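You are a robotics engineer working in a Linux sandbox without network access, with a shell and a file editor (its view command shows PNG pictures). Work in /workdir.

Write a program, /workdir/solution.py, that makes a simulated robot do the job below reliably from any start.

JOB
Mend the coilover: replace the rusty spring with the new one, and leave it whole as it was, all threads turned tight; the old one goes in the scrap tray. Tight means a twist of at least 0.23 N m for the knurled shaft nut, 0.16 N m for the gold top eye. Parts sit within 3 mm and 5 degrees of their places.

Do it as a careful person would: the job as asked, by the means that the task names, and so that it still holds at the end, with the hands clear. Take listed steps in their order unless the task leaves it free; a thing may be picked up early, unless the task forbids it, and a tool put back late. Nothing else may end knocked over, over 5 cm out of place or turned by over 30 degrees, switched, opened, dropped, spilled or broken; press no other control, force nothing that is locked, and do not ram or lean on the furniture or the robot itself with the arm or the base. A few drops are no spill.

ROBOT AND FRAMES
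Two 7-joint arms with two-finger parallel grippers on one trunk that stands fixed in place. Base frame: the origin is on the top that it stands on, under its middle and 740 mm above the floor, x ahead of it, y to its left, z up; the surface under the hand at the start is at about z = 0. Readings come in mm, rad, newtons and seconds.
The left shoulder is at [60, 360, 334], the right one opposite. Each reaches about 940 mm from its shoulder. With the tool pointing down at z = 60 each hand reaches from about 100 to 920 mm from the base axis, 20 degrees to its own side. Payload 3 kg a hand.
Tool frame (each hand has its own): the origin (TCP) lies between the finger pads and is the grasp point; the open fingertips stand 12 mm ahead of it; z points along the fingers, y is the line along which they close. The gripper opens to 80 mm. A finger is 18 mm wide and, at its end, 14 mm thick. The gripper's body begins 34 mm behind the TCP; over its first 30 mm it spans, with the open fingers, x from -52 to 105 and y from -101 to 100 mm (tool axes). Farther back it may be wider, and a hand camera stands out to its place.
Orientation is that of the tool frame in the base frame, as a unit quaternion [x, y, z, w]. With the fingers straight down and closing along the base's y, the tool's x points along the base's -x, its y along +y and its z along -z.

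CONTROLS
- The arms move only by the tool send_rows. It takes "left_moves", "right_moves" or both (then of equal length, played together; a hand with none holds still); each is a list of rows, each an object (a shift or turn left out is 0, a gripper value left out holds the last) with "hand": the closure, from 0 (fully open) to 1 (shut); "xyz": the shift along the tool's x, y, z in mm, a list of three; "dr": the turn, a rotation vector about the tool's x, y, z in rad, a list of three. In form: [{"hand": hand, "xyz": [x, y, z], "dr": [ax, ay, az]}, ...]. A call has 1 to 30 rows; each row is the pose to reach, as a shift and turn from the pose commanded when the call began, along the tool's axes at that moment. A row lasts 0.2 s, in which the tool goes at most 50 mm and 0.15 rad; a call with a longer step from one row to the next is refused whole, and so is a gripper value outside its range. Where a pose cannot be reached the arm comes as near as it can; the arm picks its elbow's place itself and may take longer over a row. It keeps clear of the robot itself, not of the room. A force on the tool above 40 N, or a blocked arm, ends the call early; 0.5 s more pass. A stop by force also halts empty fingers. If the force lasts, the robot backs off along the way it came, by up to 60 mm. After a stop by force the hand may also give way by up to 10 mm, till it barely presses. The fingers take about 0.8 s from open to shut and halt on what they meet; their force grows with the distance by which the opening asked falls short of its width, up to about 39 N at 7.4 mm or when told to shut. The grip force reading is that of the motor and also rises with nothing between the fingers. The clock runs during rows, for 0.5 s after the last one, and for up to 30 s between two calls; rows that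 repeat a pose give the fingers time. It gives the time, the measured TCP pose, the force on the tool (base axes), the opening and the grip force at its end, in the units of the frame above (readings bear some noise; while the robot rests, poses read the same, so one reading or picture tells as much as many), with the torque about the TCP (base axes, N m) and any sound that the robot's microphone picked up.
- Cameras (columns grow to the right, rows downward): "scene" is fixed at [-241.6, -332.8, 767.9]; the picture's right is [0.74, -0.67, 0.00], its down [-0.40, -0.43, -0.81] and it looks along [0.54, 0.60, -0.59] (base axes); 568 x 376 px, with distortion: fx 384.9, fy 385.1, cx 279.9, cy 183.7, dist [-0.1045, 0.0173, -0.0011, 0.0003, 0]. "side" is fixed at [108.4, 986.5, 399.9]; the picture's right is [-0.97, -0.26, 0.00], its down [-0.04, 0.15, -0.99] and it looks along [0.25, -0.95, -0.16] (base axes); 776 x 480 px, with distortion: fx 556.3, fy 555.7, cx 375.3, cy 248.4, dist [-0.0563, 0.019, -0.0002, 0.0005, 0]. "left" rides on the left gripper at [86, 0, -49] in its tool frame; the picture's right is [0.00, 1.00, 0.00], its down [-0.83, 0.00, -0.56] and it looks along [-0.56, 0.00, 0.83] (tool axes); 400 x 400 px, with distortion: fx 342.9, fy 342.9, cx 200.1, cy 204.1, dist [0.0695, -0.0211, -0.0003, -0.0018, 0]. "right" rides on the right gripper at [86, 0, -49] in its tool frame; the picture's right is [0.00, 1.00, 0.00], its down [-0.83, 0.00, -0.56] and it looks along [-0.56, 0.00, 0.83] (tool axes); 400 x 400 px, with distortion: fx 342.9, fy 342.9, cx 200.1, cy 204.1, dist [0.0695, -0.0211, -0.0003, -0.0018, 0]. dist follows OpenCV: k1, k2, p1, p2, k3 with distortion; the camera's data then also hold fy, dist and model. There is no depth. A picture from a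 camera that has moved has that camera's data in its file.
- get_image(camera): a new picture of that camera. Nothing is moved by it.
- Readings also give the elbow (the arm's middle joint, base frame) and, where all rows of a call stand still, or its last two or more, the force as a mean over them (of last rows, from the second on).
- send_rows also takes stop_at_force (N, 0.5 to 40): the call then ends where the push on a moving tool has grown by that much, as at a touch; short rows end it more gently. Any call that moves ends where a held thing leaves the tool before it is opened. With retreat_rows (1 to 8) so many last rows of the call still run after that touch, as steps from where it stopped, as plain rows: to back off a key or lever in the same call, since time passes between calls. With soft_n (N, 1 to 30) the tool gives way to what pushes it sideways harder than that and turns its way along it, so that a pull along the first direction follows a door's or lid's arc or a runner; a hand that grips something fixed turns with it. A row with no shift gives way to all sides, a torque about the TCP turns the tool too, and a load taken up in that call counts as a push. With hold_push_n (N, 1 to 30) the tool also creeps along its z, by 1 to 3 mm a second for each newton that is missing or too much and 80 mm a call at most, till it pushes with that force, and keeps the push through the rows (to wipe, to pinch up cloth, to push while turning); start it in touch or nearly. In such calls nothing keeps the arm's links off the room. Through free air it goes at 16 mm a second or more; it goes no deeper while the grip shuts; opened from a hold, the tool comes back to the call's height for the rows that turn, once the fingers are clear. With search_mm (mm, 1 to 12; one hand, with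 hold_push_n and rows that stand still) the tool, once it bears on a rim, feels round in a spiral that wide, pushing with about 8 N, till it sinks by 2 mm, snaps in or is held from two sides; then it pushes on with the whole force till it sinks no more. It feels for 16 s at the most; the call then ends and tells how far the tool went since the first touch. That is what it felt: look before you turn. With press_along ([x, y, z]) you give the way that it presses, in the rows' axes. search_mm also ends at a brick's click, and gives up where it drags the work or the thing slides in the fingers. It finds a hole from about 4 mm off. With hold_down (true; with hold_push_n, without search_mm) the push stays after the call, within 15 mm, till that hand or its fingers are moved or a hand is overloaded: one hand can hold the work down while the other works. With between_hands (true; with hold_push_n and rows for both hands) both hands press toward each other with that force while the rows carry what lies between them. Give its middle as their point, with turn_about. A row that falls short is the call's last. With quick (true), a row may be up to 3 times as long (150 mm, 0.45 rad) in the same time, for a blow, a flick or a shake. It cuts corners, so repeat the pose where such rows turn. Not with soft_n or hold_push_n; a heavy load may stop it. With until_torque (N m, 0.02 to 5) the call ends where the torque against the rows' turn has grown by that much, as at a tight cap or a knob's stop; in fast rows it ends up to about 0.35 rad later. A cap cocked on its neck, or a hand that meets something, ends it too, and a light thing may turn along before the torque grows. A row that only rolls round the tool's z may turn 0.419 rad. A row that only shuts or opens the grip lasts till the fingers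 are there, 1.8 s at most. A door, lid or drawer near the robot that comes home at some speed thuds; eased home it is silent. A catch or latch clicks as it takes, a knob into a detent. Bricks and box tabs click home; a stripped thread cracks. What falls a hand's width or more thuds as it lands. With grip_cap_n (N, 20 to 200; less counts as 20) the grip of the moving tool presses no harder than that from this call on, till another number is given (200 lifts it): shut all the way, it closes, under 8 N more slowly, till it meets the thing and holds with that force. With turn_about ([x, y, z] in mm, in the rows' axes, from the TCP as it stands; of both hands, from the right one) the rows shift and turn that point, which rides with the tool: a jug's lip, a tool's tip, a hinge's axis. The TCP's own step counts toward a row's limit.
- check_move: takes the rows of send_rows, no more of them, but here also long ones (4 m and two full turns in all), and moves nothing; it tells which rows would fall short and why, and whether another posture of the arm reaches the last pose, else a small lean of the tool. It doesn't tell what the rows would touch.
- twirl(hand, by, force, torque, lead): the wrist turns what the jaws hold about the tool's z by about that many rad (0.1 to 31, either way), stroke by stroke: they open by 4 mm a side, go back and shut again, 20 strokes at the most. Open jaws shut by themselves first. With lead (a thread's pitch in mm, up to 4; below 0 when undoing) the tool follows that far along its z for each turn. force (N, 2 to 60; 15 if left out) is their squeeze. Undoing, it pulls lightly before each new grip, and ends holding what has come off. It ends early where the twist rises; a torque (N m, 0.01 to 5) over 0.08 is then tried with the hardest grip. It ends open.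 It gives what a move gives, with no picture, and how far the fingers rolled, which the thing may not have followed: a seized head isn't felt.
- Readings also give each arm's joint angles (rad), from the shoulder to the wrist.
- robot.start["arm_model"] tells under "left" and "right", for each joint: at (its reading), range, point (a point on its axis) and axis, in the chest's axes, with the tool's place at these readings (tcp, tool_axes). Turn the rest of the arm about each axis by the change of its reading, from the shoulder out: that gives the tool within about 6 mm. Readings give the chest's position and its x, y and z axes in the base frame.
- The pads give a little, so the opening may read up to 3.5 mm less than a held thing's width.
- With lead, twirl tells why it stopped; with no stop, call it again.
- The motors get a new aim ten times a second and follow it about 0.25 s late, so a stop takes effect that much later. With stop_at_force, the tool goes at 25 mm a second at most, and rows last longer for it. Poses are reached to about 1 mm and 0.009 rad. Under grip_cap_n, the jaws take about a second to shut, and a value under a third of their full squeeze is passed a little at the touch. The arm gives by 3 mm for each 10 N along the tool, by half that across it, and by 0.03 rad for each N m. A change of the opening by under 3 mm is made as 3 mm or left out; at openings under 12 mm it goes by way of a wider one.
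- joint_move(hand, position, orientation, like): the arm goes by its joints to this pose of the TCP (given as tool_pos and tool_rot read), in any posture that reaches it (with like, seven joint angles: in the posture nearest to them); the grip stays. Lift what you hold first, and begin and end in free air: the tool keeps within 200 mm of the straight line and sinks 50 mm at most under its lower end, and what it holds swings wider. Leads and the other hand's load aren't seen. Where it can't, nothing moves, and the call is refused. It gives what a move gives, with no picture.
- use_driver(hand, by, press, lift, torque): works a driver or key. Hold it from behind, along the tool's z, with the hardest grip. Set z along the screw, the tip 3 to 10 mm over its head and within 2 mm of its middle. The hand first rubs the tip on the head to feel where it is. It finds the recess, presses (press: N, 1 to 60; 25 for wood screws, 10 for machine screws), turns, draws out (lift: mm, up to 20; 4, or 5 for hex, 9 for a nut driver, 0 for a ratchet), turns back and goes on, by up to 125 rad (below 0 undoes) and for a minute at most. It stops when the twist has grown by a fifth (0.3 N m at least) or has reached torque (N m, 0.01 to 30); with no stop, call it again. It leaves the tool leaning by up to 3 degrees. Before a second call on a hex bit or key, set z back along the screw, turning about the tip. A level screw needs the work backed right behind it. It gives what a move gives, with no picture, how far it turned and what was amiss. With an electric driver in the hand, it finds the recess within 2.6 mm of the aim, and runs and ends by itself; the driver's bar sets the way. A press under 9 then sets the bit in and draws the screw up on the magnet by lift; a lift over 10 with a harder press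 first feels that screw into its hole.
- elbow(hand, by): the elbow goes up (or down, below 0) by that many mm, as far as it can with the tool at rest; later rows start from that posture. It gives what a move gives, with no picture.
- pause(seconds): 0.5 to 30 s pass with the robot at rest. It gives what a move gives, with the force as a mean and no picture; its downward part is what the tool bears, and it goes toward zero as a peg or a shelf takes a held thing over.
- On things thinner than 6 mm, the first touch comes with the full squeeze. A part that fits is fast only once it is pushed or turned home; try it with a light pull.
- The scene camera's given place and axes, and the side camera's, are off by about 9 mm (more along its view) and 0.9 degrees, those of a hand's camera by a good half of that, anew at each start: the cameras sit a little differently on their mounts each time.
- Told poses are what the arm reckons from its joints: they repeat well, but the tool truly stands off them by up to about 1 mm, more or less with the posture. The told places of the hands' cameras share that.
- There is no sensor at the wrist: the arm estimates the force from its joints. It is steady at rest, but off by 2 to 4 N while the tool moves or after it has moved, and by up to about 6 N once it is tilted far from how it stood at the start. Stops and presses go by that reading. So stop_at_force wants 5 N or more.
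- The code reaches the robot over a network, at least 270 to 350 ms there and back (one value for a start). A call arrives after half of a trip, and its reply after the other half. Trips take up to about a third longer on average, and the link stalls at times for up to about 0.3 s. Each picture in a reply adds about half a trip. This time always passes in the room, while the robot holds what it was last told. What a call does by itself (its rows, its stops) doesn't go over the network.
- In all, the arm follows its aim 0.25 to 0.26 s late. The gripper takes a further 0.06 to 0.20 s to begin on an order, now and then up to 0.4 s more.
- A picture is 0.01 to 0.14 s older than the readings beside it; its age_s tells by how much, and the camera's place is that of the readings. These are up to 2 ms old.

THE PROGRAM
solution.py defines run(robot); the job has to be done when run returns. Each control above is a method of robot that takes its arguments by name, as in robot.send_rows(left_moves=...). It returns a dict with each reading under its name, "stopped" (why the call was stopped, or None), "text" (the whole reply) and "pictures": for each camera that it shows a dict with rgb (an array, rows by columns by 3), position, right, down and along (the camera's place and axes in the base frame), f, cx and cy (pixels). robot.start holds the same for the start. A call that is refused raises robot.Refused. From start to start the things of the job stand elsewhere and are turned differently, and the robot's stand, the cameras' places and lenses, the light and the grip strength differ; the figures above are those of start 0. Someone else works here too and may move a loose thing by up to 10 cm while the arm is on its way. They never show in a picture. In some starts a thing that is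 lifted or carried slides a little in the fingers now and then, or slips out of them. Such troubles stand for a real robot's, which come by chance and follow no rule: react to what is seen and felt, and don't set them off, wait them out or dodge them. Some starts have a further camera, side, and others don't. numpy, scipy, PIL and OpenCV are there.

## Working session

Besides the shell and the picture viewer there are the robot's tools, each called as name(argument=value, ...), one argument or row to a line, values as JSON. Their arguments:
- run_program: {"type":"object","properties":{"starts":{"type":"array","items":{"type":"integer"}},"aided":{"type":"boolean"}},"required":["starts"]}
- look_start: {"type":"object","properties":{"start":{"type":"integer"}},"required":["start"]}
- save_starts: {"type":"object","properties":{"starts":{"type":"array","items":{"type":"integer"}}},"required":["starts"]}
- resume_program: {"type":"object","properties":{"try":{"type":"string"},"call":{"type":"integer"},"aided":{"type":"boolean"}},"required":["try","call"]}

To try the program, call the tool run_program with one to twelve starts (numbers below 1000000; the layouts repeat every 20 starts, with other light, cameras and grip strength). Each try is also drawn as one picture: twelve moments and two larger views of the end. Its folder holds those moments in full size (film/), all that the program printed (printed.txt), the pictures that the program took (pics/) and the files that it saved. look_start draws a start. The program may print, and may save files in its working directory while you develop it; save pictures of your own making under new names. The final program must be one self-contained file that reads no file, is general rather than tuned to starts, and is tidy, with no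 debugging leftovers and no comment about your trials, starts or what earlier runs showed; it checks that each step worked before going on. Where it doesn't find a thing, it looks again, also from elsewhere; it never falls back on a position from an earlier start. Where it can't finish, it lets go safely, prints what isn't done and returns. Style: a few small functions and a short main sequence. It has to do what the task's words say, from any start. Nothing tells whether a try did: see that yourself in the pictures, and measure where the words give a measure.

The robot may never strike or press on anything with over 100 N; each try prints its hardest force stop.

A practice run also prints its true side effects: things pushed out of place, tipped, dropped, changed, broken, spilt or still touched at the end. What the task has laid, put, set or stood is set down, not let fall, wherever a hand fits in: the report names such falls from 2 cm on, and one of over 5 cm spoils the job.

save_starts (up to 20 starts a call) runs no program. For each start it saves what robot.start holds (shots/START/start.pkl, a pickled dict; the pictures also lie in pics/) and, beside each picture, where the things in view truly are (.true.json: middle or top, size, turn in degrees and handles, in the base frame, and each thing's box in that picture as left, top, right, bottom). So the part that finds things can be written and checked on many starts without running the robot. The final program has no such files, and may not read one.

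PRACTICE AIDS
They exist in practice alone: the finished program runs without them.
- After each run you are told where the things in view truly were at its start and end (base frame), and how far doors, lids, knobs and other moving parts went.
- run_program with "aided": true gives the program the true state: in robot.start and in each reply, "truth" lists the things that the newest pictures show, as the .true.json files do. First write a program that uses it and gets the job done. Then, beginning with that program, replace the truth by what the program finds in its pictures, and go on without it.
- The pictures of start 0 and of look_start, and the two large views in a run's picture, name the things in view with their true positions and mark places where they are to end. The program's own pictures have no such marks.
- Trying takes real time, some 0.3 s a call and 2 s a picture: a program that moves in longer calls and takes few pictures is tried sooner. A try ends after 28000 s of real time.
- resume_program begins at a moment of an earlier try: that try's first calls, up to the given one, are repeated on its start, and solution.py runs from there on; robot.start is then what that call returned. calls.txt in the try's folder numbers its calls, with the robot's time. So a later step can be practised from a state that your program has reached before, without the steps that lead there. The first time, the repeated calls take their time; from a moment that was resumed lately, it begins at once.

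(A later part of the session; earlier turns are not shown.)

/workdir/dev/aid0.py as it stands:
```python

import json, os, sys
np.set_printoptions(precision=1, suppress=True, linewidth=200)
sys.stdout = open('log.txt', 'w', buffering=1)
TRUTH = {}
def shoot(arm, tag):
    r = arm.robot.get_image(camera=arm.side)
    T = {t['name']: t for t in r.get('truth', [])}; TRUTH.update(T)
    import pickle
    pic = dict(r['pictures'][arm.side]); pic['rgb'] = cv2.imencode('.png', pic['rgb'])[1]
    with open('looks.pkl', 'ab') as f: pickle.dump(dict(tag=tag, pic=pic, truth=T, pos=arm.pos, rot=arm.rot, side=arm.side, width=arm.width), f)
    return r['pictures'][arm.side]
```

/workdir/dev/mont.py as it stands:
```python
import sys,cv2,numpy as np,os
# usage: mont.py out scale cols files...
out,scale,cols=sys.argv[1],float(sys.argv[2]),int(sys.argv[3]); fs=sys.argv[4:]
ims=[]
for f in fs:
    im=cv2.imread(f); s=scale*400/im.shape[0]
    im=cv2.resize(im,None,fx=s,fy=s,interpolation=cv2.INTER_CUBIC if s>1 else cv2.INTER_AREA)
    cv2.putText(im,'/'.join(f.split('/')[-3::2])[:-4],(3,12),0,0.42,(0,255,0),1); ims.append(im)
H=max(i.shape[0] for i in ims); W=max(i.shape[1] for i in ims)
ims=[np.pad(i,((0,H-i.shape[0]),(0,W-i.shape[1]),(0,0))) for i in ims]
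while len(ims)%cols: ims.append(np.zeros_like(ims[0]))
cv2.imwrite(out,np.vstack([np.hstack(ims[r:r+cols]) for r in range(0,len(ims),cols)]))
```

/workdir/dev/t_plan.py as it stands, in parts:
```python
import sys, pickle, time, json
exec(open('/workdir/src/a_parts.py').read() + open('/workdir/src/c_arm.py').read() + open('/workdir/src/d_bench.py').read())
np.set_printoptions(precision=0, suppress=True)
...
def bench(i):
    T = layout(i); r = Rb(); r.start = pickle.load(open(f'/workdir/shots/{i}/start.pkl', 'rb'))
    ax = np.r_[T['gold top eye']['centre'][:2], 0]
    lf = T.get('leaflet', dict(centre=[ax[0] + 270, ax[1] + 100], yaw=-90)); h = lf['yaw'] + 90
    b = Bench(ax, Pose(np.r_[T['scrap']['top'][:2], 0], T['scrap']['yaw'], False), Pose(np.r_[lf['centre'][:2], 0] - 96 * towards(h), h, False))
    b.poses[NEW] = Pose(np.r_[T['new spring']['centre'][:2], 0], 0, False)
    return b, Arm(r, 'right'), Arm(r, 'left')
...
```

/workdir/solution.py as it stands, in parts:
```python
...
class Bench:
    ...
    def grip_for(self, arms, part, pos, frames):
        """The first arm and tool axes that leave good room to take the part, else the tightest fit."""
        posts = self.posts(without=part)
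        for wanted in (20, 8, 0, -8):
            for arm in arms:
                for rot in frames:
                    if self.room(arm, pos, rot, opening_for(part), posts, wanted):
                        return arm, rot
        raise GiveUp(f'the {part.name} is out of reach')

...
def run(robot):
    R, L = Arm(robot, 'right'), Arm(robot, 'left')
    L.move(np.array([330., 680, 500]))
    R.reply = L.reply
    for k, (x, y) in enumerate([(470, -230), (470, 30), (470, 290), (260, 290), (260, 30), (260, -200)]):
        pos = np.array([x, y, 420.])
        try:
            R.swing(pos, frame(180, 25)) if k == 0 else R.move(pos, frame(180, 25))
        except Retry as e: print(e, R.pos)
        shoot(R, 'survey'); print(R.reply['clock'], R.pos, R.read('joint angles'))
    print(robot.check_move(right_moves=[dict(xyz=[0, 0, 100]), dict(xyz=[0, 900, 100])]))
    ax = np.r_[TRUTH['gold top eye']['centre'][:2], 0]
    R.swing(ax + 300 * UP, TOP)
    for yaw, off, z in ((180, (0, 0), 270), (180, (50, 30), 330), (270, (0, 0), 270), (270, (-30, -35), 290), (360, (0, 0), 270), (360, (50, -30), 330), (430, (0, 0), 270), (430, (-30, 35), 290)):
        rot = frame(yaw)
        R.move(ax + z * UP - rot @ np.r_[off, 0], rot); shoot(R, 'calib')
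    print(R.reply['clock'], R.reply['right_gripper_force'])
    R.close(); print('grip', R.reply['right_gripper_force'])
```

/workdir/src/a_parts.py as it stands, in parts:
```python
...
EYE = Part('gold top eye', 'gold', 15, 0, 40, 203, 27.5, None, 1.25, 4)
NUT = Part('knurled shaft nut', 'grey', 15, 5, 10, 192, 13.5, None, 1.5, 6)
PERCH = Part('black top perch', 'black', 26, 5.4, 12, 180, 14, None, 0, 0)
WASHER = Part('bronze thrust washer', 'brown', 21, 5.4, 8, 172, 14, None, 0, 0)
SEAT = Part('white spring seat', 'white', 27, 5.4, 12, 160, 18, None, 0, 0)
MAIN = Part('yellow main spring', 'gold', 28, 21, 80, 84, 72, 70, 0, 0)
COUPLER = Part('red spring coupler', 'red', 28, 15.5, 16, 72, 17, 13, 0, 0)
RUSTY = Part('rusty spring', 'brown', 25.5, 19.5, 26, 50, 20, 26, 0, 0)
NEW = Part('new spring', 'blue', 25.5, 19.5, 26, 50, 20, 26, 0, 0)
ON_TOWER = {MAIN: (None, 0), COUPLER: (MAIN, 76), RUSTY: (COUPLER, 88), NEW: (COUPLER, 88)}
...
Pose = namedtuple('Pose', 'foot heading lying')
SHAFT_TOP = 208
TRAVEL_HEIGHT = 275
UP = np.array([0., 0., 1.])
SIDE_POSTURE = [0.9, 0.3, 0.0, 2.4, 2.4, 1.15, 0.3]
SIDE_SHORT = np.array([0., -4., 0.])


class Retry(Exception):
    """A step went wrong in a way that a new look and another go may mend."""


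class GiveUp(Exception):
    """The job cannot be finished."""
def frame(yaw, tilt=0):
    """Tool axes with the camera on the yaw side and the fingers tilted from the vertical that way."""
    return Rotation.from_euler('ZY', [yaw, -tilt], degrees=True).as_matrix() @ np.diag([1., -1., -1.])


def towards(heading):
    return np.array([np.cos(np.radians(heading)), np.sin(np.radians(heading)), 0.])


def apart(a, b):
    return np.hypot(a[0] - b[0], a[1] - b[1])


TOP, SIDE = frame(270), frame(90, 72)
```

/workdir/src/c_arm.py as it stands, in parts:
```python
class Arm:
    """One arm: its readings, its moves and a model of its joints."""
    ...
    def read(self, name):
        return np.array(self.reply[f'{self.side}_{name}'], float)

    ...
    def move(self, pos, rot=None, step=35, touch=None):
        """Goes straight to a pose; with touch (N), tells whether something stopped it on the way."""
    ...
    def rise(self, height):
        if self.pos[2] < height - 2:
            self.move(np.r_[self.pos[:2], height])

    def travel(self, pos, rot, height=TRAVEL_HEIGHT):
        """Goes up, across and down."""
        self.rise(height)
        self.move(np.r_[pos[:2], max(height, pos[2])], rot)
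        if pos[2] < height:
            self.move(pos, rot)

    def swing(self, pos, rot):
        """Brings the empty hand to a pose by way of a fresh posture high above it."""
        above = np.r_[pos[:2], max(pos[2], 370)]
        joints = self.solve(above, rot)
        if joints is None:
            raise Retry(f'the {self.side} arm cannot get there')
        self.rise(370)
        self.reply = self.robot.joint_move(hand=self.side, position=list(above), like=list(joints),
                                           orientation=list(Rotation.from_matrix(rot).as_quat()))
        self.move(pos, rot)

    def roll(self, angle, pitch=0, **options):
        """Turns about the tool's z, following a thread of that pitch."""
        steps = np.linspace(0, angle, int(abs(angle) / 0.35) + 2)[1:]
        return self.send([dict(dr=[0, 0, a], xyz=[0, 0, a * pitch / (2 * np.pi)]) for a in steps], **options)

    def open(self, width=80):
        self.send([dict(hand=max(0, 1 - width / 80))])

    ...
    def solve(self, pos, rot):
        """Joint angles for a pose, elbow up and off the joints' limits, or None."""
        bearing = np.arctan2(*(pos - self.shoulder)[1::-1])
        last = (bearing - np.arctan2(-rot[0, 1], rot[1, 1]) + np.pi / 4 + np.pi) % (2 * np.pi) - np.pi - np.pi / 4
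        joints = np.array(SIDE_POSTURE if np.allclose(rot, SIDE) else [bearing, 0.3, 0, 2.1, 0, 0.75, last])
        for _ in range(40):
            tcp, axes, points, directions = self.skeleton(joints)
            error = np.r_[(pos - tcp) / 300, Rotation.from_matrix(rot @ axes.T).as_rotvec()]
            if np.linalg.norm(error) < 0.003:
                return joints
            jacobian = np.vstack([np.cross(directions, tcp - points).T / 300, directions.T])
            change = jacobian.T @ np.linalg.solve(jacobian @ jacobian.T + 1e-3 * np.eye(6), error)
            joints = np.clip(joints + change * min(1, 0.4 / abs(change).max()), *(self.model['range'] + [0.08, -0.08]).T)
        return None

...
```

View /workdir/m.png

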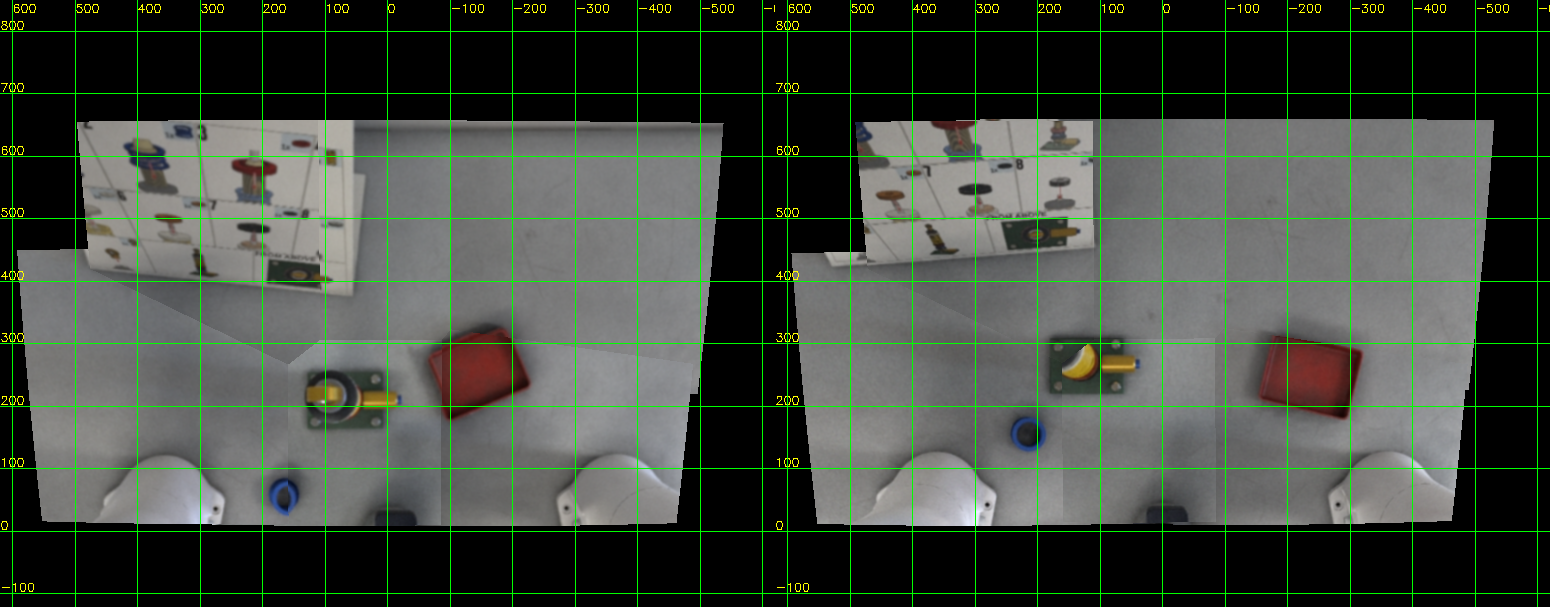

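```bash
cd /workdir
cat > src/d_bench.py <<'E'


def clearance(balls, posts):
    """Least gap between balls (x, y, z, radius) and upright posts (x, y, radius, height)."""
    balls, posts = np.asarray(balls, float)[:, None], np.asarray(posts, float)
    beside = np.hypot(balls[..., 0] - posts[:, 0], balls[..., 1] - posts[:, 1]) - posts[:, 2]
    return (np.maximum(beside, balls[..., 2] - posts[:, 3]) - balls[..., 3]).min()


def opening_for(part):
    return 46 if part is EYE else min(80, 2 * part.radius + 22)


def frames(*tilts):
    """Tool axes all round at these tilts, the easiest first."""
    return [frame(270 + turn, tilt) for tilt in tilts for turn in sorted(range(-180, 180, 15), key=abs)]


class Bench:
    """What stands where on the table, and where there is room."""

    def __init__(self, axis, tray, leaflet):
        self.axis, self.tray, self.leaflet = axis, tray, leaflet
        self.tower = None
        self.poses = {part: Pose(axis + part.level * UP, 270, False)
                      for part in (EYE, NUT, PERCH, WASHER, SEAT, MAIN, COUPLER, RUSTY)}

    def on_damper(self, pose):
        return apart(pose.foot, self.axis) < 10 and pose.foot[2] > 40

    def posts(self, without=None):
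        """Everything in the way, as upright posts: robot, damper, tray, leaflet, wall and loose parts."""
        x, y, _ = self.axis
        posts = [(0, 0, 42, 900), (60, 360, 75, 400), (60, -360, 75, 400), (45, 360, 100, 25), (45, -360, 100, 25)]
        posts += [(x, y, 6, SHAFT_TOP), (x, y, 16, 130), (x, y, 30, 50)] + [(x, y - dy, 15, 42) for dy in (40, 55, 72)]
        posts += [(x + dx, y + dy, 23, 12) for dx in (-26, 26) for dy in (-42, 0, 42)]
        rim = [(u, v) for u in np.linspace(-67, 67, 12) for v in np.linspace(-52, 52, 10) if abs(u) > 66 or abs(v) > 51]
        posts += [(*place(self.tray, [u, v, 0])[:2], 6, 28) for u, v in rim]
        board = [(*place(self.leaflet, [u, v, 0])[:2], 14, min(265, 2 * u))
                 for u in (10, 30, 50, 70, 90, 115, 145, 180) for v in np.linspace(-205, 205, 21)]
        posts += board + [(max(board)[0] + 9020, 0, 9000, 2000)]
        for part, pose in self.poses.items():
            if part is not without:
                reach = np.hypot(part.radius, part.height / 2) if pose.lying else part.radius
                posts.append((*pose.foot[:2], reach, pose.foot[2] + (2 * part.radius if pose.lying else part.height)))
        return np.array(posts)

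    def room(self, arm, pos, rot, opening, posts, wanted):
        """Whether the arm reaches the pose, and comes down to it with that much clearance."""
        if clearance(arm.balls(pos, rot, opening), posts) < wanted:
            return False
        joints = arm.solve(pos, rot)
        return (joints is not None and clearance(arm.balls(pos, rot, opening, joints), posts) >= wanted
                and arm.solve(np.r_[pos[:2], SWING_HEIGHT], rot) is not None)

    def spots(self, posts, radius):
        """Bare spots of the table in front of the robot, the nearest to the damper first."""
        grid = [np.array([x, y, 0.]) for x in range(140, 620, 20) for y in range(-380, 320, 20)]
        grid.sort(key=lambda spot: apart(spot, self.axis))
        return (spot for spot in grid if apart(spot, self.tray.foot) > 60 and clearance([(*spot[:2], 0, radius)], posts) > 0)

    def side_balls(self, arm, *stations):
        """The room that the arm needs for side grips at these places."""
        poses = [station + offset for station in stations for offset in (70 * UP, 80 * UP + SIDE_LOOK)]
        return np.vstack([arm.balls(pos, SIDE, 80, arm.solve(pos, SIDE)) for pos in poses])

    def plan_tower(self, arm):
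        """Picks the tower's spot: open from the side and from above, and out of the way of the other work."""
        posts, passing = self.posts(), self.side_balls(arm, self.axis)
        for wanted in (20, 12, 4):
            for spot in self.spots(posts, 60):
                if (min(apart(spot, self.poses[NEW].foot), apart(spot, self.tray.foot)) > 125
                        and clearance(passing, [(*spot[:2], 28, 115)]) > wanted
                        and all(self.room(arm, spot + offset, rot, 80, posts, wanted) for offset, rot in
                                ((70 * UP, SIDE), (80 * UP + SIDE_LOOK, SIDE), (72 * UP, TOP)))):
                    self.tower = spot
                    return
        raise GiveUp('there is no room to stand the main spring')

    def free_spot(self, part, grips):
        """A spot where the part can wait, open to each of the grips (arm, choice of tool axes)."""
        posts = self.posts(without=part)
        reserved = np.vstack([posts, (*self.tower[:2], 40, 1)])
        passing = self.side_balls(grips[-1][0], self.axis, self.tower)
        for wanted in (18, 10, 4):
            for spot in self.spots(reserved, part.radius + wanted + 15):
                if (clearance(passing, [(*spot[:2], part.radius, part.height)]) > min(wanted, 15)
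                        and all(any(self.room(arm, spot + part.hold * UP, rot, opening_for(part), posts, wanted)
                                    for rot in choice) for arm, choice in grips)):
                    return spot
        raise GiveUp(f'there is no room for the {part.name}')

    def grip_at(self, part, pos, arms, choice):
        """The first arm and tool axes that leave good room round the part there, else the tightest fit."""
        posts = self.posts(without=part)
        for wanted in (16, 7, 0, -7):
            for arm in arms:
                for rot in choice:
                    if self.room(arm, pos, rot, opening_for(part), posts, wanted):
                        return arm, rot
        return None, None
E
python3 - <<'E'
import re
p='/workdir/src/a_parts.py'; s=open(p).read()
s=s.replace("TRAVEL_HEIGHT = 275\n","TRAVEL_HEIGHT, SWING_HEIGHT = 275, 360\n")
s=s.replace("SIDE_SHORT = np.array([0., -4., 0.])\n","SIDE_SHORT = np.array([0., -4., 0.])  # keeps the camera off the shaft\nSIDE_LOOK, TOP_LOOK = np.array([0., -50., 60.]), np.array([0., 0., 70.])  # from a part's top to the TCP\n")
s=s.replace("def apart(","def place(pose, points):\n    \"\"\"Points of a thing's own frame (x along its heading), in the base frame.\"\"\"\n    return pose.foot + np.asarray(points) @ np.array([towards(pose.heading), towards(pose.heading + 90), UP])\n\n\ndef apart(")
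open(p,'w').write(s)
p='/workdir/src/c_arm.py'; s=open(p).read()
s=s.replace("max(pos[2], 370)","max(pos[2], SWING_HEIGHT)").replace("self.rise(370)","self.rise(SWING_HEIGHT)")
open(p,'w').write(s)
p='/workdir/dev/t_plan.py'; s=open(p).read()
s=s[:s.index("YAWS =")]+'''
def desc(rot): return '%d/%d' % (round(np.degrees(np.arctan2(-rot[0, 1], rot[1, 1])) + 180) % 360, round(np.degrees(np.arccos(-rot[2, 2]))))
if __name__ == '__main__':
  for i in range(20):
    t = time.time(); b, R, L = bench(i)
    try:
        b.plan_tower(R); out = []
        for p in (EYE, NUT, PERCH, WASHER, SEAT):
            s = b.free_spot(p, [(R, frames(0))]); b.poses[p] = Pose(s, 0, False); out.append((s - b.axis)[:2])
        b.poses[MAIN] = Pose(b.tower, 0, False); b.poses[COUPLER] = Pose(b.tower + 76 * UP, 0, False); del b.poses[RUSTY]
        g = []
        for p, pos, arms, fr in ((RUSTY, b.tray.foot + 24 * UP, [R], frames(0, 20)), (NEW, b.poses[NEW].foot + 20 * UP, [R, L], frames(0, 20, 35))):
            a, rot = b.grip_at(p, pos, arms, fr); g.append(a and (a.side, desc(rot), round(clearance(a.balls(pos, rot, 73, a.solve(pos, rot)), b.posts(p)))))
        print(i, b.axis[:2], 'tower', b.tower[:2], *out, g, '%.1fs' % (time.time() - t))
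    except GiveUp as e: print(i, e)
'''
open(p,'w').write(s)
E
python3 dev/t_plan.py
```

```text
/workdir/dev/t_plan.py:20: RuntimeWarning: invalid value encountered in arccos
  def desc(rot): return '%d/%d' % (round(np.degrees(np.arctan2(-rot[0, 1], rot[1, 1])) + 180) % 360, round(np.degrees(np.arccos(-rot[2, 2]))))
Traceback (most recent call last):
  File "/workdir/dev/t_plan.py", line 31, in <module>
    a, rot = b.grip_at(p, pos, arms, fr); g.append(a and (a.side, desc(rot), round(clearance(a.balls(pos, rot, 73, a.solve(pos, rot)), b.posts(p)))))
                                                                  ~~~~^^^^^
  File "/workdir/dev/t_plan.py", line 20, in desc
    def desc(rot): return '%d/%d' % (round(np.degrees(np.arctan2(-rot[0, 1], rot[1, 1])) + 180) % 360, round(np.degrees(np.arccos(-rot[2, 2]))))
                                                                                                       ~~~~~^^^^^^^^^^^^^^^^^^^^^^^^^^^^^^^^^^^
ValueError: cannot convert float NaN to integer
```

```bash
cd /workdir && sed -i 's/np.arccos(-rot\[2, 2\])/np.arccos(min(1, -rot[2, 2]))/' dev/t_plan.py && python3 dev/t_plan.py
```

```text
0 [318. 170.] tower [500. -40.] [-98.  90.] [ -98. -110.] [-118. -190.] [-158.  -70.] [ 122. -310.] [('right', '210/0', 10), ('right', '45/0', 16)] 1.3s
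1 [268.  70.] tower [ 480. -140.] [-108.   50.] [  92. -110.] [ -68. -130.] [-88. 150.] [-28. 210.] [('right', '300/20', 4), ('right', '240/0', 12)] 1.4s
2 [368. -30.] tower [200.  60.] [-68. 130.] [-108.  -10.] [-108.  -90.] [-188.  -10.] [ -8. 210.] [('right', '210/0', 8), ('right', '270/0', 19)] 0.7s
3 [268. 170.] tower [ 340. -120.] [  -8. -150.] [-108.  -50.] [112. -50.] [-108. -150.] [ -48. -230.] [('right', '300/0', 10), ('right', '300/0', 4)] 0.9s
4 [368.  70.] tower [220.  60.] [-88.  90.] [ 92. -70.] [ -88. -110.] [152. -30.] [  52. -150.] [('right', '240/0', 8), ('right', '285/0', 19)] 0.2s
5 [368. 120.] tower [220. 120.] [-108.   80.] [-88. -80.] [112. -60.] [ -68. -160.] [-168. -100.] [('right', '180/0', 8), ('right', '270/20', 20)] 0.2s
6 [318. 170.] tower [460. -40.] [-98.  30.] [ -78. -110.] [  82. -110.] [-138.  -70.] [-118.  130.] [('right', '225/0', 7), ('right', '315/20', 19)] 0.5s
7 [368. 220.] tower [220. 220.] [-108.   80.] [-88. -80.] [  52. -140.] [ -28. -160.] [-168. -100.] [('right', '300/0', 10), ('right', '30/20', 24)] 0.4s
8 [318. 120.] tower [ 340. -160.] [-98.  20.] [ -78. -120.] [  62. -140.] [-138.  -80.] [-118.  120.] [('right', '210/0', 10), ('right', '270/20', 8)] 0.4s
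9 [318.  70.] tower [ 560. -140.] [-98.  70.] [  82. -110.] [ -98. -110.] [ -38. -170.] [-58. 170.] [('right', '255/0', 8), ('right', '195/0', 10)] 1.2s
10 [268. 120.] tower [420.  20.] [-108.    0.] [ -88. -120.] [  52. -140.] [ -28. -180.] [  92. -220.] [('right', '315/20', 8), ('right', '270/0', 7)] 1.8s
11 [368. 120.] tower [220. 120.] [-88.  80.] [-88. -80.] [-108. -160.] [-168. -100.] [-168.  120.] [('right', '300/0', 8), ('right', '270/0', 18)] 0.2s
12 [318.  20.] tower [480. -40.] [-98.  20.] [  82. -100.] [-158.  -60.] [-158.  100.] [-18. 200.] [('right', '150/20', 7), ('right', '270/0', 16)] 0.5s
13 [368.  20.] tower [200.  60.] [-108.  120.] [-108.  -40.] [-108. -120.] [-188.  -60.] [ -8. 200.] [('right', '210/0', 9), ('right', '255/20', 9)] 0.3s
14 there is no room to stand the main spring
15 [318.  70.] tower [ 600. -120.] [-118.  -10.] [102. -50.] [ -78. -130.] [-78. 150.] [-158.  -90.] [('right', '300/0', 8), ('right', '285/0', 16)] 1.2s
16 [218.  70.] tower [460. -40.] [142. -90.] [ -78. -110.] [-18. 230.] [102. 230.] [ 182. -210.] [('right', '240/20', 4), ('left', '165/35', 16)] 2.7s
17 [368.  70.] tower [220.  60.] [-108.   70.] [-88. -90.] [  52. -150.] [ -48. -170.] [-168. -110.] [('right', '225/0', 8), ('right', '270/20', 15)] 0.2s
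18 [368.  70.] tower [220.  60.] [-88.  90.] [-88. -90.] [  92. -110.] [ -48. -150.] [-48. 170.] [('right', '315/0', 9), ('left', '210/0', 22)] 0.2s
19 [268.  70.] tower [420.  60.] [-108.  -10.] [ 92. -90.] [-108. -110.] [-88. 150.] [  72. -170.] [('right', '240/20', 3), ('left', '225/20', 17)] 0.4s
```

```bash
cd /workdir && python3 - <<'E'
p='/workdir/src/a_parts.py'; s=open(p).read()
i=s.index("SIDE_SHORT ="); j=s.index("\n\nclass Retry")
s=s[:i]+s[j:]
s=s.replace("\n\n\n\nclass Retry","\n\n\nclass Retry")
s=s.replace("TOP, SIDE = frame(270), frame(90, 72)\n",'''def sideways(rot):
    return rot[2, 2] > -0.5


def grasp_point(part, foot, rot):
    """Where the TCP goes to hold the part; from the side it stays short, to keep the camera off the shaft."""
    return foot + (part.side_hold * UP - 4 * rot[:, 2] * (1 - UP) if sideways(rot) else part.hold * UP)


def look_point(part, foot, rot):
    """Where the TCP goes for the camera to see the part from close by."""
    return foot + (part.height + 68) * UP - 50 * rot[:, 2] * (1 - UP)


TOP, SIDE = frame(270), frame(90, 72)
''')
open(p,'w').write(s)
p='/workdir/src/c_arm.py'; s=open(p).read()
s=s.replace("SIDE_POSTURE if np.allclose(rot, SIDE) else","SIDE_POSTURE if sideways(rot) else")
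s=s.replace('''    def swing(self, pos, rot):
        """Brings the empty hand to a pose by way of a fresh posture high above it."""
''','''    def reach(self, pos, rot):
        """Brings the empty hand to a pose; if it has to turn far, by way of a fresh posture high above."""
        if Rotation.from_matrix(self.rot.T @ rot).magnitude() < 0.9 and sideways(rot) == sideways(self.rot):
            return self.move(pos, rot) if apart(pos, self.pos) < 25 else self.travel(pos, rot)
''')
open(p,'w').write(s)
p='/workdir/src/d_bench.py'; s=open(p).read()
i=s.index("    def side_balls"); j=s.index("    def free_spot")
s=s[:i]+'''    @staticmethod
    def side_poses(spot, rot):
        """The lowest poses of the hand as it looks at and grips a spring there from the side."""
        return [(point(MAIN, spot, rot), rot) for point in (grasp_point, look_point)]

    def plan_tower(self, arm):
        """Picks the tower's spot: open from the side and from above, and out of the way of the other work."""
        def balls(poses):
            return np.vstack([arm.balls(pos, rot, 80, arm.solve(pos, rot)) for pos, rot in poses])

        posts, at_damper = self.posts(), balls(self.side_poses(self.axis, SIDE))
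        for wanted in (20, 12, 4):
            for spot in self.spots(posts, 60):
                if (min(apart(spot, self.poses[NEW].foot), apart(spot, self.tray.foot)) < 105 + wanted
                        or clearance(at_damper, [(*spot[:2], 28, 115)]) < wanted):
                    continue
                for rot in (frame(yaw, 72) for yaw in (90, 75, 105, 60, 120)):
                    if all(self.room(arm, *pose, 80, posts, wanted) for pose in self.side_poses(spot, rot)):
                        self.tower, self.tower_side = spot, rot
                        self.side_room = np.vstack([at_damper, balls(self.side_poses(spot, rot))])
                        return
        raise GiveUp('there is no room to stand the main spring')

'''+s[j:]
s=s.replace("        self.tower = None\n","        self.tower = self.tower_side = self.side_room = None\n")
s=s.replace("        passing = self.side_balls(grips[-1][0], self.axis, self.tower)\n","").replace("clearance(passing,","clearance(self.side_room,")
open(p,'w').write(s)
p='/workdir/dev/t_plan.py'; s=open(p).read()
s=s.replace("'tower', b.tower[:2],","'tower', b.tower[:2], desc(b.tower_side),")
open(p,'w').write(s)
E
python3 dev/t_plan.py | cut -c1-50,115-
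```

```text
0 [318. 170.] tower [460.   0.] 120/72 [-98.  90.]t', '210/0', 10), ('right', '45/0', 16)] 0.7s
1 [268.  70.] tower [ 440. -120.] 120/72 [-108.   t', '300/20', 4), ('right', '240/0', 12)] 1.6s
2 [368. -30.] tower [200.  60.] 90/72 [-68. 130.]  '210/0', 8), ('right', '270/0', 19)] 1.2s
3 [268. 170.] tower [ 320. -100.] 105/72 [  -8. -1ght', '300/0', 10), ('right', '300/0', 4)] 0.9s
4 [368.  70.] tower [480.  80.] 120/72 [-108.  -10, '240/0', 8), ('right', '285/0', 19)] 0.2s
5 [368. 120.] tower [220. 120.] 90/72 [-108.   80. '180/0', 8), ('right', '270/20', 20)] 0.2s
6 [318. 170.] tower [180. 160.] 90/72 [-98.  70.]  '225/0', 7), ('left', '270/20', 32)] 0.5s
7 [368. 220.] tower [220. 220.] 90/72 [-108.   80.', '300/0', 10), ('right', '30/20', 24)] 0.4s
8 [318. 120.] tower [180. 120.] 90/72 [   2. -140.ht', '210/0', 10), ('right', '315/20', 17)] 0.2s
9 [318.  70.] tower [140. 200.] 105/72 [   2. -150, '255/0', 8), ('right', '195/0', 10)] 1.6s
10 [268. 120.] tower [420.  40.] 90/72 [-108.    0ght', '315/20', 8), ('right', '270/0', 7)] 1.2s
11 [368. 120.] tower [220. 120.] 90/72 [-88.  80.], '300/0', 8), ('right', '270/0', 18)] 0.3s
12 [318.  20.] tower [480. -20.] 90/72 [-98.  20.], '150/20', 7), ('right', '270/0', 16)] 0.4s
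13 [368.  20.] tower [200.  40.] 105/72 [-108.  10', '210/0', 9), ('right', '240/20', 19)] 0.6s
14 [268.  20.] tower [ 280. -320.] 90/72 [-108.   t', '315/0', 9), ('right', '270/0', 24)] 6.0s
15 [318.  70.] tower [540.   0.] 60/72 [-118.  -10, '300/0', 8), ('right', '285/0', 16)] 1.3s
16 [218.  70.] tower [400. -20.] 120/72 [ 222. -23 '240/20', 4), ('left', '165/35', 16)] 3.4s
17 [368.  70.] tower [220.  60.] 90/72 [-108.   70t', '225/0', 8), ('right', '270/20', 15)] 0.2s
18 [368.  70.] tower [220.  60.] 90/72 [-88.  90.]'315/0', 9), ('left', '210/0', 22)] 0.2s
19 [268.  70.] tower [380.  80.] 120/72 [-108.  -1', '240/20', 3), ('left', '225/20', 17)] 0.4s
```

```bash
cd /workdir && cat > src/e_job.py <<'E'


class Job:
    """The steps of the repair."""

    def __init__(self, robot):
        self.right, self.left = Arm(robot, 'right'), Arm(robot, 'left')
        self.arm, self.bench, self.side_axis, self.tight = self.right, None, None, set()

    def use(self, arm):
        """Sends the other arm out of the way."""
        other = self.left if arm is self.right else self.right
        rest = np.array([330, 1.85 * other.shoulder[1], 500])
        if apart(other.pos, rest) > 20:
            other.reach(rest, frame(180))
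        self.arm = arm

    def grip_for(self, part, pose, goal):
        """The arm and the tool axes with which to take the part from its pose towards the goal."""
        bench = self.bench
        if bench.on_damper(pose):
            return self.right, SIDE if part.side_hold else TOP
        if goal == 'damper' and part.side_hold and bench.on_tower(part, pose):
            return self.right, bench.tower_side
        if part is EYE:
            choice = [frame(pose.heading + turn, tilt) for tilt in (0, 20, 35) for turn in (0, 180)]
        else:
            choice = frames(0, 20, 35)
        arm, rot = bench.grip_at(part, pose.foot + part.hold * UP, (self.right, self.left), choice)
        if arm is None:
            raise GiveUp(f'the {part.name} is out of reach')
        return arm, rot

    def find(self, part, goal):
        """Looks at the part from where it can be gripped; gives its pose and the tool axes for that."""
        guess = self.bench.poses[part]
        for _ in range(5):
            arm, rot = self.grip_for(part, guess, goal)
            self.use(arm)
            arm.reach(look_point(part, guess.foot, rot), rot)
            pose = self.measure(part, guess)
            if pose and np.linalg.norm(pose.foot - guess.foot) < 10 and pose.lying == guess.lying:
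                self.bench.poses[part] = pose
                return pose, rot
            guess = self.bench.poses[part] = pose or self.search(part)
        raise GiveUp(f'the {part.name} cannot be found')

    def arrived(self, part, pose, goal):
        bench = self.bench
        if pose.lying:
            return False
        if goal == 'damper':
            return (np.linalg.norm(pose.foot - bench.axis - part.level * UP) < 3.5
                    and (not part.pitch or part in self.tight))
        if goal == 'tray':
            return bench.in_tray(pose)
        return bench.on_tower(part, pose) if goal == 'tower' else pose.foot[2] < 5 and not bench.in_tray(pose)

    def bring(self, part, goal):
        """Gets the part to the 'damper', the 'tower', the 'tray' or the 'table', and sees it there."""
        for _ in range(12):
            try:
                pose, rot = self.find(part, goal)
                if self.arrived(part, pose, goal):
                    return
                foot, put_rot = self.destination(part, rot, goal)
                self.pick(part, pose, rot)
                self.put(part, foot, put_rot)
            except Retry as trouble:
                print(f'{part.name}: {trouble}')
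                self.let_go(part)
        raise GiveUp(f'the {part.name} did not get to the {goal}')

    def destination(self, part, rot, goal):
        """Where this grip can take the part: to its goal, or else to a place on the way."""
        bench, arm = self.bench, self.arm
        tilt = round(np.degrees(np.arccos(min(1, -rot[2, 2]))))
        if sideways(rot):
            return (bench.axis + part.level * UP, SIDE) if goal == 'damper' else (bench.tower_top(part), bench.tower_side)
        if arm is self.right and goal == 'damper' and not part.side_hold and tilt == 0:
            return bench.axis + part.level * UP, TOP
        if arm is self.right and part.side_hold:
            foot = bench.tray.foot + 4 * UP if goal == 'tray' else bench.tower_top(part)
            choice = frames(tilt, 20) if goal == 'tray' else frames(tilt)
            put_rot = bench.grip_at(part, foot + part.hold * UP, [arm], choice)[1]
            if put_rot is not None:
                return foot, put_rot
        level = [TOP] if part is EYE else frames(0)
        choice = level if arm is self.right and tilt == 0 else frames(tilt)
        foot = bench.free_spot(part, [(arm, choice), (self.right, level)])
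        return foot, bench.grip_at(part, foot + part.hold * UP, [arm], choice)[1]

    def pick(self, part, pose, rot):
        arm, mounted = self.arm, self.bench.on_damper(pose)
        if mounted and part is COUPLER:
            self.side_axis = pose.foot * (1 - UP)
        foot = np.r_[self.bench.axis[:2], pose.foot[2]] if mounted and not sideways(rot) else pose.foot
        grasp = grasp_point(part, foot, rot)
        arm.open(opening_for(part))
        arm.move(np.r_[grasp[:2], arm.pos[2]], rot)
        if arm.move(grasp, rot, step=5, touch=8) and arm.pos[2] > grasp[2] + 2:
            raise Retry('something is in the way of the fingers')
        arm.close()
        if not self.holding(part):
            raise Retry('the fingers missed it')
        if mounted:
            if part.pitch:
                self.unscrew(part)
            arm.send([dict(xyz=list(arm.rot.T @ (rise * UP))) for rise in np.arange(6, SHAFT_TOP + 16 - foot[2], 6)])

    def holding(self, part):
        return abs(self.arm.width - (14 if part is EYE else 2 * part.radius - 1.5)) < 4

    def put(self, part, foot, rot):
        arm, bench = self.arm, self.bench
        mounting = bench.on_damper(Pose(foot, 0, False))
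        target = grasp_point(part, np.r_[self.side_axis[:2], foot[2]] if mounting and sideways(rot) else foot, rot)
        hold = target[2] - foot[2]
        bench.poses[part] = Pose(foot, np.degrees(np.arctan2(rot[1, 0], rot[0, 0])), False)
        self.tight.discard(part)
        arm.travel(np.r_[target[:2], hold + (SHAFT_TOP + 10 if mounting else foot[2] + 30)], rot,
                   max(TRAVEL_HEIGHT, SHAFT_TOP + 20 + hold))
        if mounting:
            self.slide_on(part, target + part.pitch * part.turns * UP)
            if part.pitch:
                self.screw_on(part)
        elif not arm.move(target - 6 * UP, step=3, touch=6):
            raise Retry('nothing bears it there')
        arm.open(opening_for(part))

    def slide_on(self, part, target):
        """Lowers the held part over the shaft, feeling for the hole if it lands on the tip."""
        arm = self.arm
        arm.move(target - 4 * UP, step=3, touch=6)
        if arm.pos[2] > target[2] + 2.5 and part.bore:
            arm.send([{}] * 3, hold_push_n=8, search_mm=5, press_along=list(arm.rot.T @ -UP))
            arm.move(np.r_[arm.pos[:2], target[2] - 4], step=3, touch=6)
        if arm.pos[2] > target[2] + 4:
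            raise Retry('it sticks on the shaft')

    def regrip(self, part, yaw, undone):
        """Takes a new hold on a threaded part that is undone by that many rad."""
        arm = self.arm
        arm.open(opening_for(part) - 6)
        arm.roll(np.radians(np.degrees(np.arctan2(arm.rot[1, 0], arm.rot[0, 0]) - np.pi / 2) % 360 + 90 - yaw))
        lift = part.pitch * np.clip(undone / (2 * np.pi), 0, part.turns)
        arm.move(self.bench.axis + (part.level + part.hold + lift) * UP, frame(yaw))
        arm.close()

    def lifts(self):
        """Pulls lightly on what is held: whether it comes along."""
        before = self.arm.pos[2]
        self.arm.send([dict(xyz=[0, 0, -3])])
        if self.arm.pos[2] > before + 1.5:
            return True
        self.arm.send([dict(xyz=[0, 0, 3])])
        return False

    def unscrew(self, part):
        self.arm.roll(-np.pi / 2, part.pitch)
        for stroke in range(2 * part.turns + 10):
            if self.lifts():
                return
            self.regrip(part, 180, (stroke + 0.5) * np.pi)
            self.arm.roll(-np.pi, part.pitch)
        raise GiveUp(f'the {part.name} does not come off')

    def screw_on(self, part):
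        arm = self.arm
        arm.roll(np.pi / 2, part.pitch)
        if self.lifts():
            raise Retry('the thread did not catch')
        undone = (part.turns - 0.25) * 2 * np.pi
        while undone > 0.41:
            self.regrip(part, 360, undone)
            angle = min(np.pi, undone - 0.4)
            undone = 0 if arm.roll(angle, part.pitch, until_torque=0.6) else undone - angle
        self.tighten(part)
        self.tight.add(part)

    def tighten(self, part):
        arm = self.arm
        for k in range(24):
            arm.roll(0.07)
            print('      tighten', part.name[:9], k, 'yaw %.0f' % (np.degrees(np.arctan2(arm.rot[1, 0], arm.rot[0, 0])) % 360), 'Mz', arm.read('moment')[2], 'w', arm.width, [t['yaw'] for t in arm.reply.get('truth', []) if t['name'] == part.name], arm.reply.get('sound', ''))
            if part is EYE and arm.width > 16:
                return

    def let_go(self, part):
        """After a mishap: puts down what is still held, opens and rises."""
        arm = self.arm
        if self.holding(part) and arm.read('gripper_force') > 10:
            arm.rise(max(TRAVEL_HEIGHT, SHAFT_TOP + 20 + part.hold))
            self.put(part, *self.destination(part, arm.rot, 'tower' if part.side_hold else 'table'))
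        arm.open(opening_for(part))
        arm.rise(arm.pos[2] + 40)


def run(robot):
    job = Job(robot)
    try:
        job.survey()
        for part in (EYE, NUT, PERCH, WASHER, SEAT):
            job.bring(part, 'table')
        for part in (MAIN, COUPLER, RUSTY):
            job.bring(part, 'tower')
        job.bring(RUSTY, 'tray')
        for part in (NEW, COUPLER, MAIN, SEAT, WASHER, PERCH, NUT, EYE):
            job.bring(part, 'damper')
        print('The coilover is mended.')
    except GiveUp as reason:
        print(f'Not done: {reason}.')
    job.arm.open()
    job.arm.rise(SWING_HEIGHT)
E
python3 - <<'E'
p='/workdir/src/d_bench.py'; s=open(p).read()
s=s.replace('''    def posts(self, without=None):''','''    def in_tray(self, pose):
        along, across = (abs((pose.foot - self.tray.foot) @ towards(self.tray.heading + turn)) for turn in (0, 90))
        return along < 50 and across < 35 and pose.foot[2] < 10

    def tower_top(self, part):
        """Where the part's foot goes on the tower."""
        below, height = ON_TOWER[part]
        return np.r_[(self.poses[below].foot if below else self.tower)[:2], height]

    def on_tower(self, part, pose):
        return not pose.lying and apart(pose.foot, self.tower) < 12 and abs(pose.foot[2] - ON_TOWER[part][1]) < 5

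    def posts(self, without=None):''')
open(p,'w').write(s)
E
cat > dev/aid1.py <<'E'

def true_pose(part, T=None):
    t = (T or TRUTH).get(part.name)
    if t is None: return None
    z = t['foot_top_z'][0] + (1 if part is MAIN and t['tilt'] < 3 else 0)
    return Pose(np.r_[t['centre'][:2], z].astype(float), t['yaw'], t['tilt'] > 40)
def desc(rot): return '%d/%d' % (round(np.degrees(np.arctan2(-rot[0, 1], rot[1, 1])) + 180) % 360, round(np.degrees(np.arccos(min(1, -rot[2, 2])))))
def a_survey(self):
    R = self.right; self.use(R)
    for y in (-230, 0, 230):
        R.reach(np.array([240., y, 480]), frame(180, 22)); shoot(R, 'survey')
    ax = np.r_[TRUTH['gold top eye']['centre'][:2], 0.]; lf = TRUTH['leaflet']; h = lf['yaw'] + 90
    self.bench = b = Bench(ax, Pose(np.r_[TRUTH['scrap']['top'][:2], 0], TRUTH['scrap']['yaw'], False), Pose(np.r_[lf['centre'][:2], 0] - 96 * towards(h), h, False))
    b.poses[NEW] = true_pose(NEW)
    b.plan_tower(R); print('tower', b.tower, desc(b.tower_side))
    R.reach(ax + 300 * UP, frame(180))
    for yaw, off, z in ((180, (0, 0), 270), (180, (50, 30), 330), (360, (0, 0), 270), (360, (50, -30), 330), (270, (-25, -35), 285), (270, (-25, 35), 285), (270, (0, 0), 270)):
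        rot = frame(yaw); R.move(ax + z * UP - rot @ np.r_[off, 0], rot); shoot(R, 'calib')
def a_measure(self, part, guess):
    TRUTH.pop(part.name, None); shoot(self.arm, 'look ' + part.name); return true_pose(part)
def a_search(self, part):
    self.use(self.right); TRUTH.pop(part.name, None)
    for y in (-230, 0, 230):
        self.right.reach(np.array([240., y, 480]), frame(180, 22)); shoot(self.right, 'search ' + part.name)
    print('   searched', TRUTH.get(part.name))
    if part.name not in TRUTH: raise GiveUp('lost ' + part.name)
    return true_pose(part)
Job.survey, Job.measure, Job.search = a_survey, a_measure, a_search
E
cat > dev/trace.py <<'E'

def _wrap(cls, name, show):
    f = getattr(cls, name)
    def g(self, *a, **k):
        try: r = f(self, *a, **k)
        except Retry as e:
            show(self, a, 'RETRY %s' % e); raise
        show(self, a, r); return r
    setattr(cls, name, g)
def _tru(arm, part):
    return [(t['centre'], t['yaw'], t['tilt']) for t in arm.reply.get('truth', []) if t['name'] == part.name]
def _st(job): a = job.arm; return 't%d %s %s %s w%.1f g%.0f F%s' % (a.reply['clock'], a.side[0], a.pos, desc(a.rot), a.width, a.read('gripper_force'), a.read('wrist_force'))
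_wrap(Job, 'find', lambda j, a, r: print('find', a[0].name, a[1], r if isinstance(r, str) else (r[0].foot, round(r[0].heading), r[0].lying), _st(j)))
for _n in ('pick', 'put', 'slide_on', 'unscrew', 'let_go'):
    _wrap(Job, _n, lambda j, a, r, n=_n: print('  ', n, r or '', _st(j), _tru(j.arm, a[0])))
_send = Arm.send
def send(self, rows, **o):
    try: return _send(self, rows, **o)
    finally:
        st = self.reply['stopped']; snd = [l for l in self.reply['text'].split('\n') if 'sound' in l or 'heard' in l]
        if snd or (st and 'as much as was asked' not in st): print('      STOP t%d' % self.reply['clock'], self.pos, (st or '')[:110], snd)
Arm.send = send
_close = Arm.close
def close(self):
    p = self.pos; _close(self)
    if self.pos[2] > 150 and apart(p, self.pos) > 0.9: print('      close shift', self.pos - p, desc(self.rot))
Arm.close = close
E
cat src/a_parts.py src/b_view.py src/c_arm.py src/d_bench.py src/e_job.py dev/aid0.py dev/aid1.py dev/trace.py > solution.py && python3 -m py_compile solution.py
```

```text
(no output)
```

run_program(
  starts=[5,114,116],
  aided=true,
)

```text
start 5: the program crashed; ended at 12 s after 7 calls; force stops 0; side effects: none; picture: runs/020_start5/film.png
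truly, at the start (base frame, mm): new spring middle [329.0, 255.0, 13.0], turned -34.0 degrees; red spring coupler middle [368.0, 120.0, 80.0], turned -90.0 degrees; yellow main spring middle [368.0, 120.0, 124.0], turned -90.0 degrees; white spring seat middle [368.0, 120.0, 166.0], turned -90.0 degrees; bronze thrust washer middle [368.0, 120.0, 176.0], turned -90.0 degrees; black top perch middle [368.0, 120.0, 186.0], turned -90.0 degrees; knurled shaft nut middle [368.0, 120.0, 197.0], turned -90.0 degrees; gold top eye middle [368.0, 120.0, 223.0], turned -90.0 degrees; rusty spring middle [368.0, 120.0, 63.0], turned -90.0 degrees; scrap top [438.0, -118.0, 4.0], turned -54.0 degrees; leaflet middle [546.0, 400.0, 133.0], turned -90.0 degrees
truly, at the end (base frame, mm): new spring middle [329.0, 255.0, 13.0], turned -34.0 degrees; red spring coupler middle [368.0, 120.0, 80.0], turned -90.0 degrees; yellow main spring middle [368.0, 120.0, 124.0], turned -90.0 degrees; white spring seat middle [368.0, 120.0, 166.0], turned -90.0 degrees; bronze thrust washer middle [368.0, 120.0, 176.0], turned -90.0 degrees; black top perch middle [368.0, 120.0, 186.0], turned -90.0 degrees; knurled shaft nut middle [368.0, 120.0, 197.0], turned -90.0 degrees; gold top eye middle [368.0, 120.0, 223.0], turned -90.0 degrees; rusty spring middle [368.0, 120.0, 63.0], turned -90.0 degrees; scrap top [438.0, -118.0, 4.0], turned -54.0 degrees
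Traceback (most recent call last):
  File "solution.py", line 538, in run
    job.survey()
    ~~~~~~~~~~^^
  File "solution.py", line 574, in a_survey
    ax = np.r_[TRUTH['gold top eye']['centre'][:2], 0.]; lf = TRUTH['leaflet']; h = lf['yaw'] + 90
                                                              ~~~~~^^^^^^^^^^^
KeyError: 'leaflet'

start 114: the program crashed; ended at 13 s after 7 calls; force stops 0; side effects: none; picture: runs/020_start114/film.png
truly, at the start (base frame, mm): new spring middle [195.0, 153.0, 13.0], turned 146.0 degrees; red spring coupler middle [268.0, 20.0, 80.0], turned -90.0 degrees; yellow main spring middle [268.0, 20.0, 124.0], turned -90.0 degrees; white spring seat middle [268.0, 20.0, 166.0], turned -90.0 degrees; bronze thrust washer middle [268.0, 20.0, 176.0], turned -90.0 degrees; black top perch middle [268.0, 20.0, 186.0], turned -90.0 degrees; knurled shaft nut middle [268.0, 20.0, 197.0], turned -90.0 degrees; gold top eye middle [268.0, 20.0, 223.0], turned -90.0 degrees; rusty spring middle [268.0, 20.0, 63.0], turned -90.0 degrees; scrap top [443.0, -282.0, 4.0], turned -106.0 degrees; leaflet middle [492.0, 84.0, 133.0], turned -78.0 degrees
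truly, at the end (base frame, mm): new spring middle [195.0, 153.0, 13.0], turned 146.0 degrees; red spring coupler middle [268.0, 20.0, 80.0], turned -90.0 degrees; yellow main spring middle [268.0, 20.0, 124.0], turned -90.0 degrees; white spring seat middle [268.0, 20.0, 166.0], turned -90.0 degrees; bronze thrust washer middle [268.0, 20.0, 176.0], turned -90.0 degrees; black top perch middle [268.0, 20.0, 186.0], turned -90.0 degrees; knurled shaft nut middle [268.0, 20.0, 197.0], turned -90.0 degrees; gold top eye middle [268.0, 20.0, 223.0], turned -90.0 degrees; rusty spring middle [268.0, 20.0, 63.0], turned -90.0 degrees; scrap top [443.0, -282.0, 4.0], turned -106.0 degrees
Traceback (most recent call last):
  File "solution.py", line 538, in run
    job.survey()
    ~~~~~~~~~~^^
  File "solution.py", line 574, in a_survey
    ax = np.r_[TRUTH['gold top eye']['centre'][:2], 0.]; lf = TRUTH['leaflet']; h = lf['yaw'] + 90
                                                              ~~~~~^^^^^^^^^^^
KeyError: 'leaflet'

start 116: the program crashed; ended at 13 s after 7 calls; force stops 0; side effects: none; picture: runs/020_start116/film.png
truly, at the start (base frame, mm): new spring middle [69.0, 170.0, 13.0], turned 131.0 degrees; red spring coupler middle [218.0, 70.0, 80.0], turned -90.0 degrees; yellow main spring middle [218.0, 70.0, 124.0], turned -90.0 degrees; white spring seat middle [218.0, 70.0, 166.0], turned -90.0 degrees; bronze thrust washer middle [218.0, 70.0, 176.0], turned -90.0 degrees; black top perch middle [218.0, 70.0, 186.0], turned -90.0 degrees; knurled shaft nut middle [218.0, 70.0, 197.0], turned -90.0 degrees; gold top eye middle [218.0, 70.0, 223.0], turned -90.0 degrees; rusty spring middle [218.0, 70.0, 63.0], turned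 -90.0 degrees; scrap top [261.0, -142.0, 4.0], turned -67.0 degrees
truly, at the end (base frame, mm): new spring middle [69.0, 170.0, 13.0], turned 131.0 degrees; red spring coupler middle [218.0, 70.0, 80.0], turned -90.0 degrees; yellow main spring middle [218.0, 70.0, 124.0], turned -90.0 degrees; white spring seat middle [218.0, 70.0, 166.0], turned -90.0 degrees; bronze thrust washer middle [218.0, 70.0, 176.0], turned -90.0 degrees; black top perch middle [218.0, 70.0, 186.0], turned -90.0 degrees; knurled shaft nut middle [218.0, 70.0, 197.0], turned -90.0 degrees; gold top eye middle [218.0, 70.0, 223.0], turned -90.0 degrees; rusty spring middle [218.0, 70.0, 63.0], turned -90.0 degrees; scrap top [261.0, -142.0, 4.0], turned -67.0 degrees
Traceback (most recent call last):
  File "solution.py", line 538, in run
    job.survey()
    ~~~~~~~~~~^^
  File "solution.py", line 574, in a_survey
    ax = np.r_[TRUTH['gold top eye']['centre'][:2], 0.]; lf = TRUTH['leaflet']; h = lf['yaw'] + 90
                                                              ~~~~~^^^^^^^^^^^
KeyError: 'leaflet'
```

```bash
cd /workdir && python3 dev/mont.py m.png 0.72 6 $(for s in 5 114 116; do ls runs/020_start$s/pics/*right.png | tail -3; done) $(ls runs/019_start110/pics/*right.png | tail -8 | head -5)  $(ls runs/019_start114/pics/*right.png | tail -8 | head -4)
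```

```text
(no output)
```

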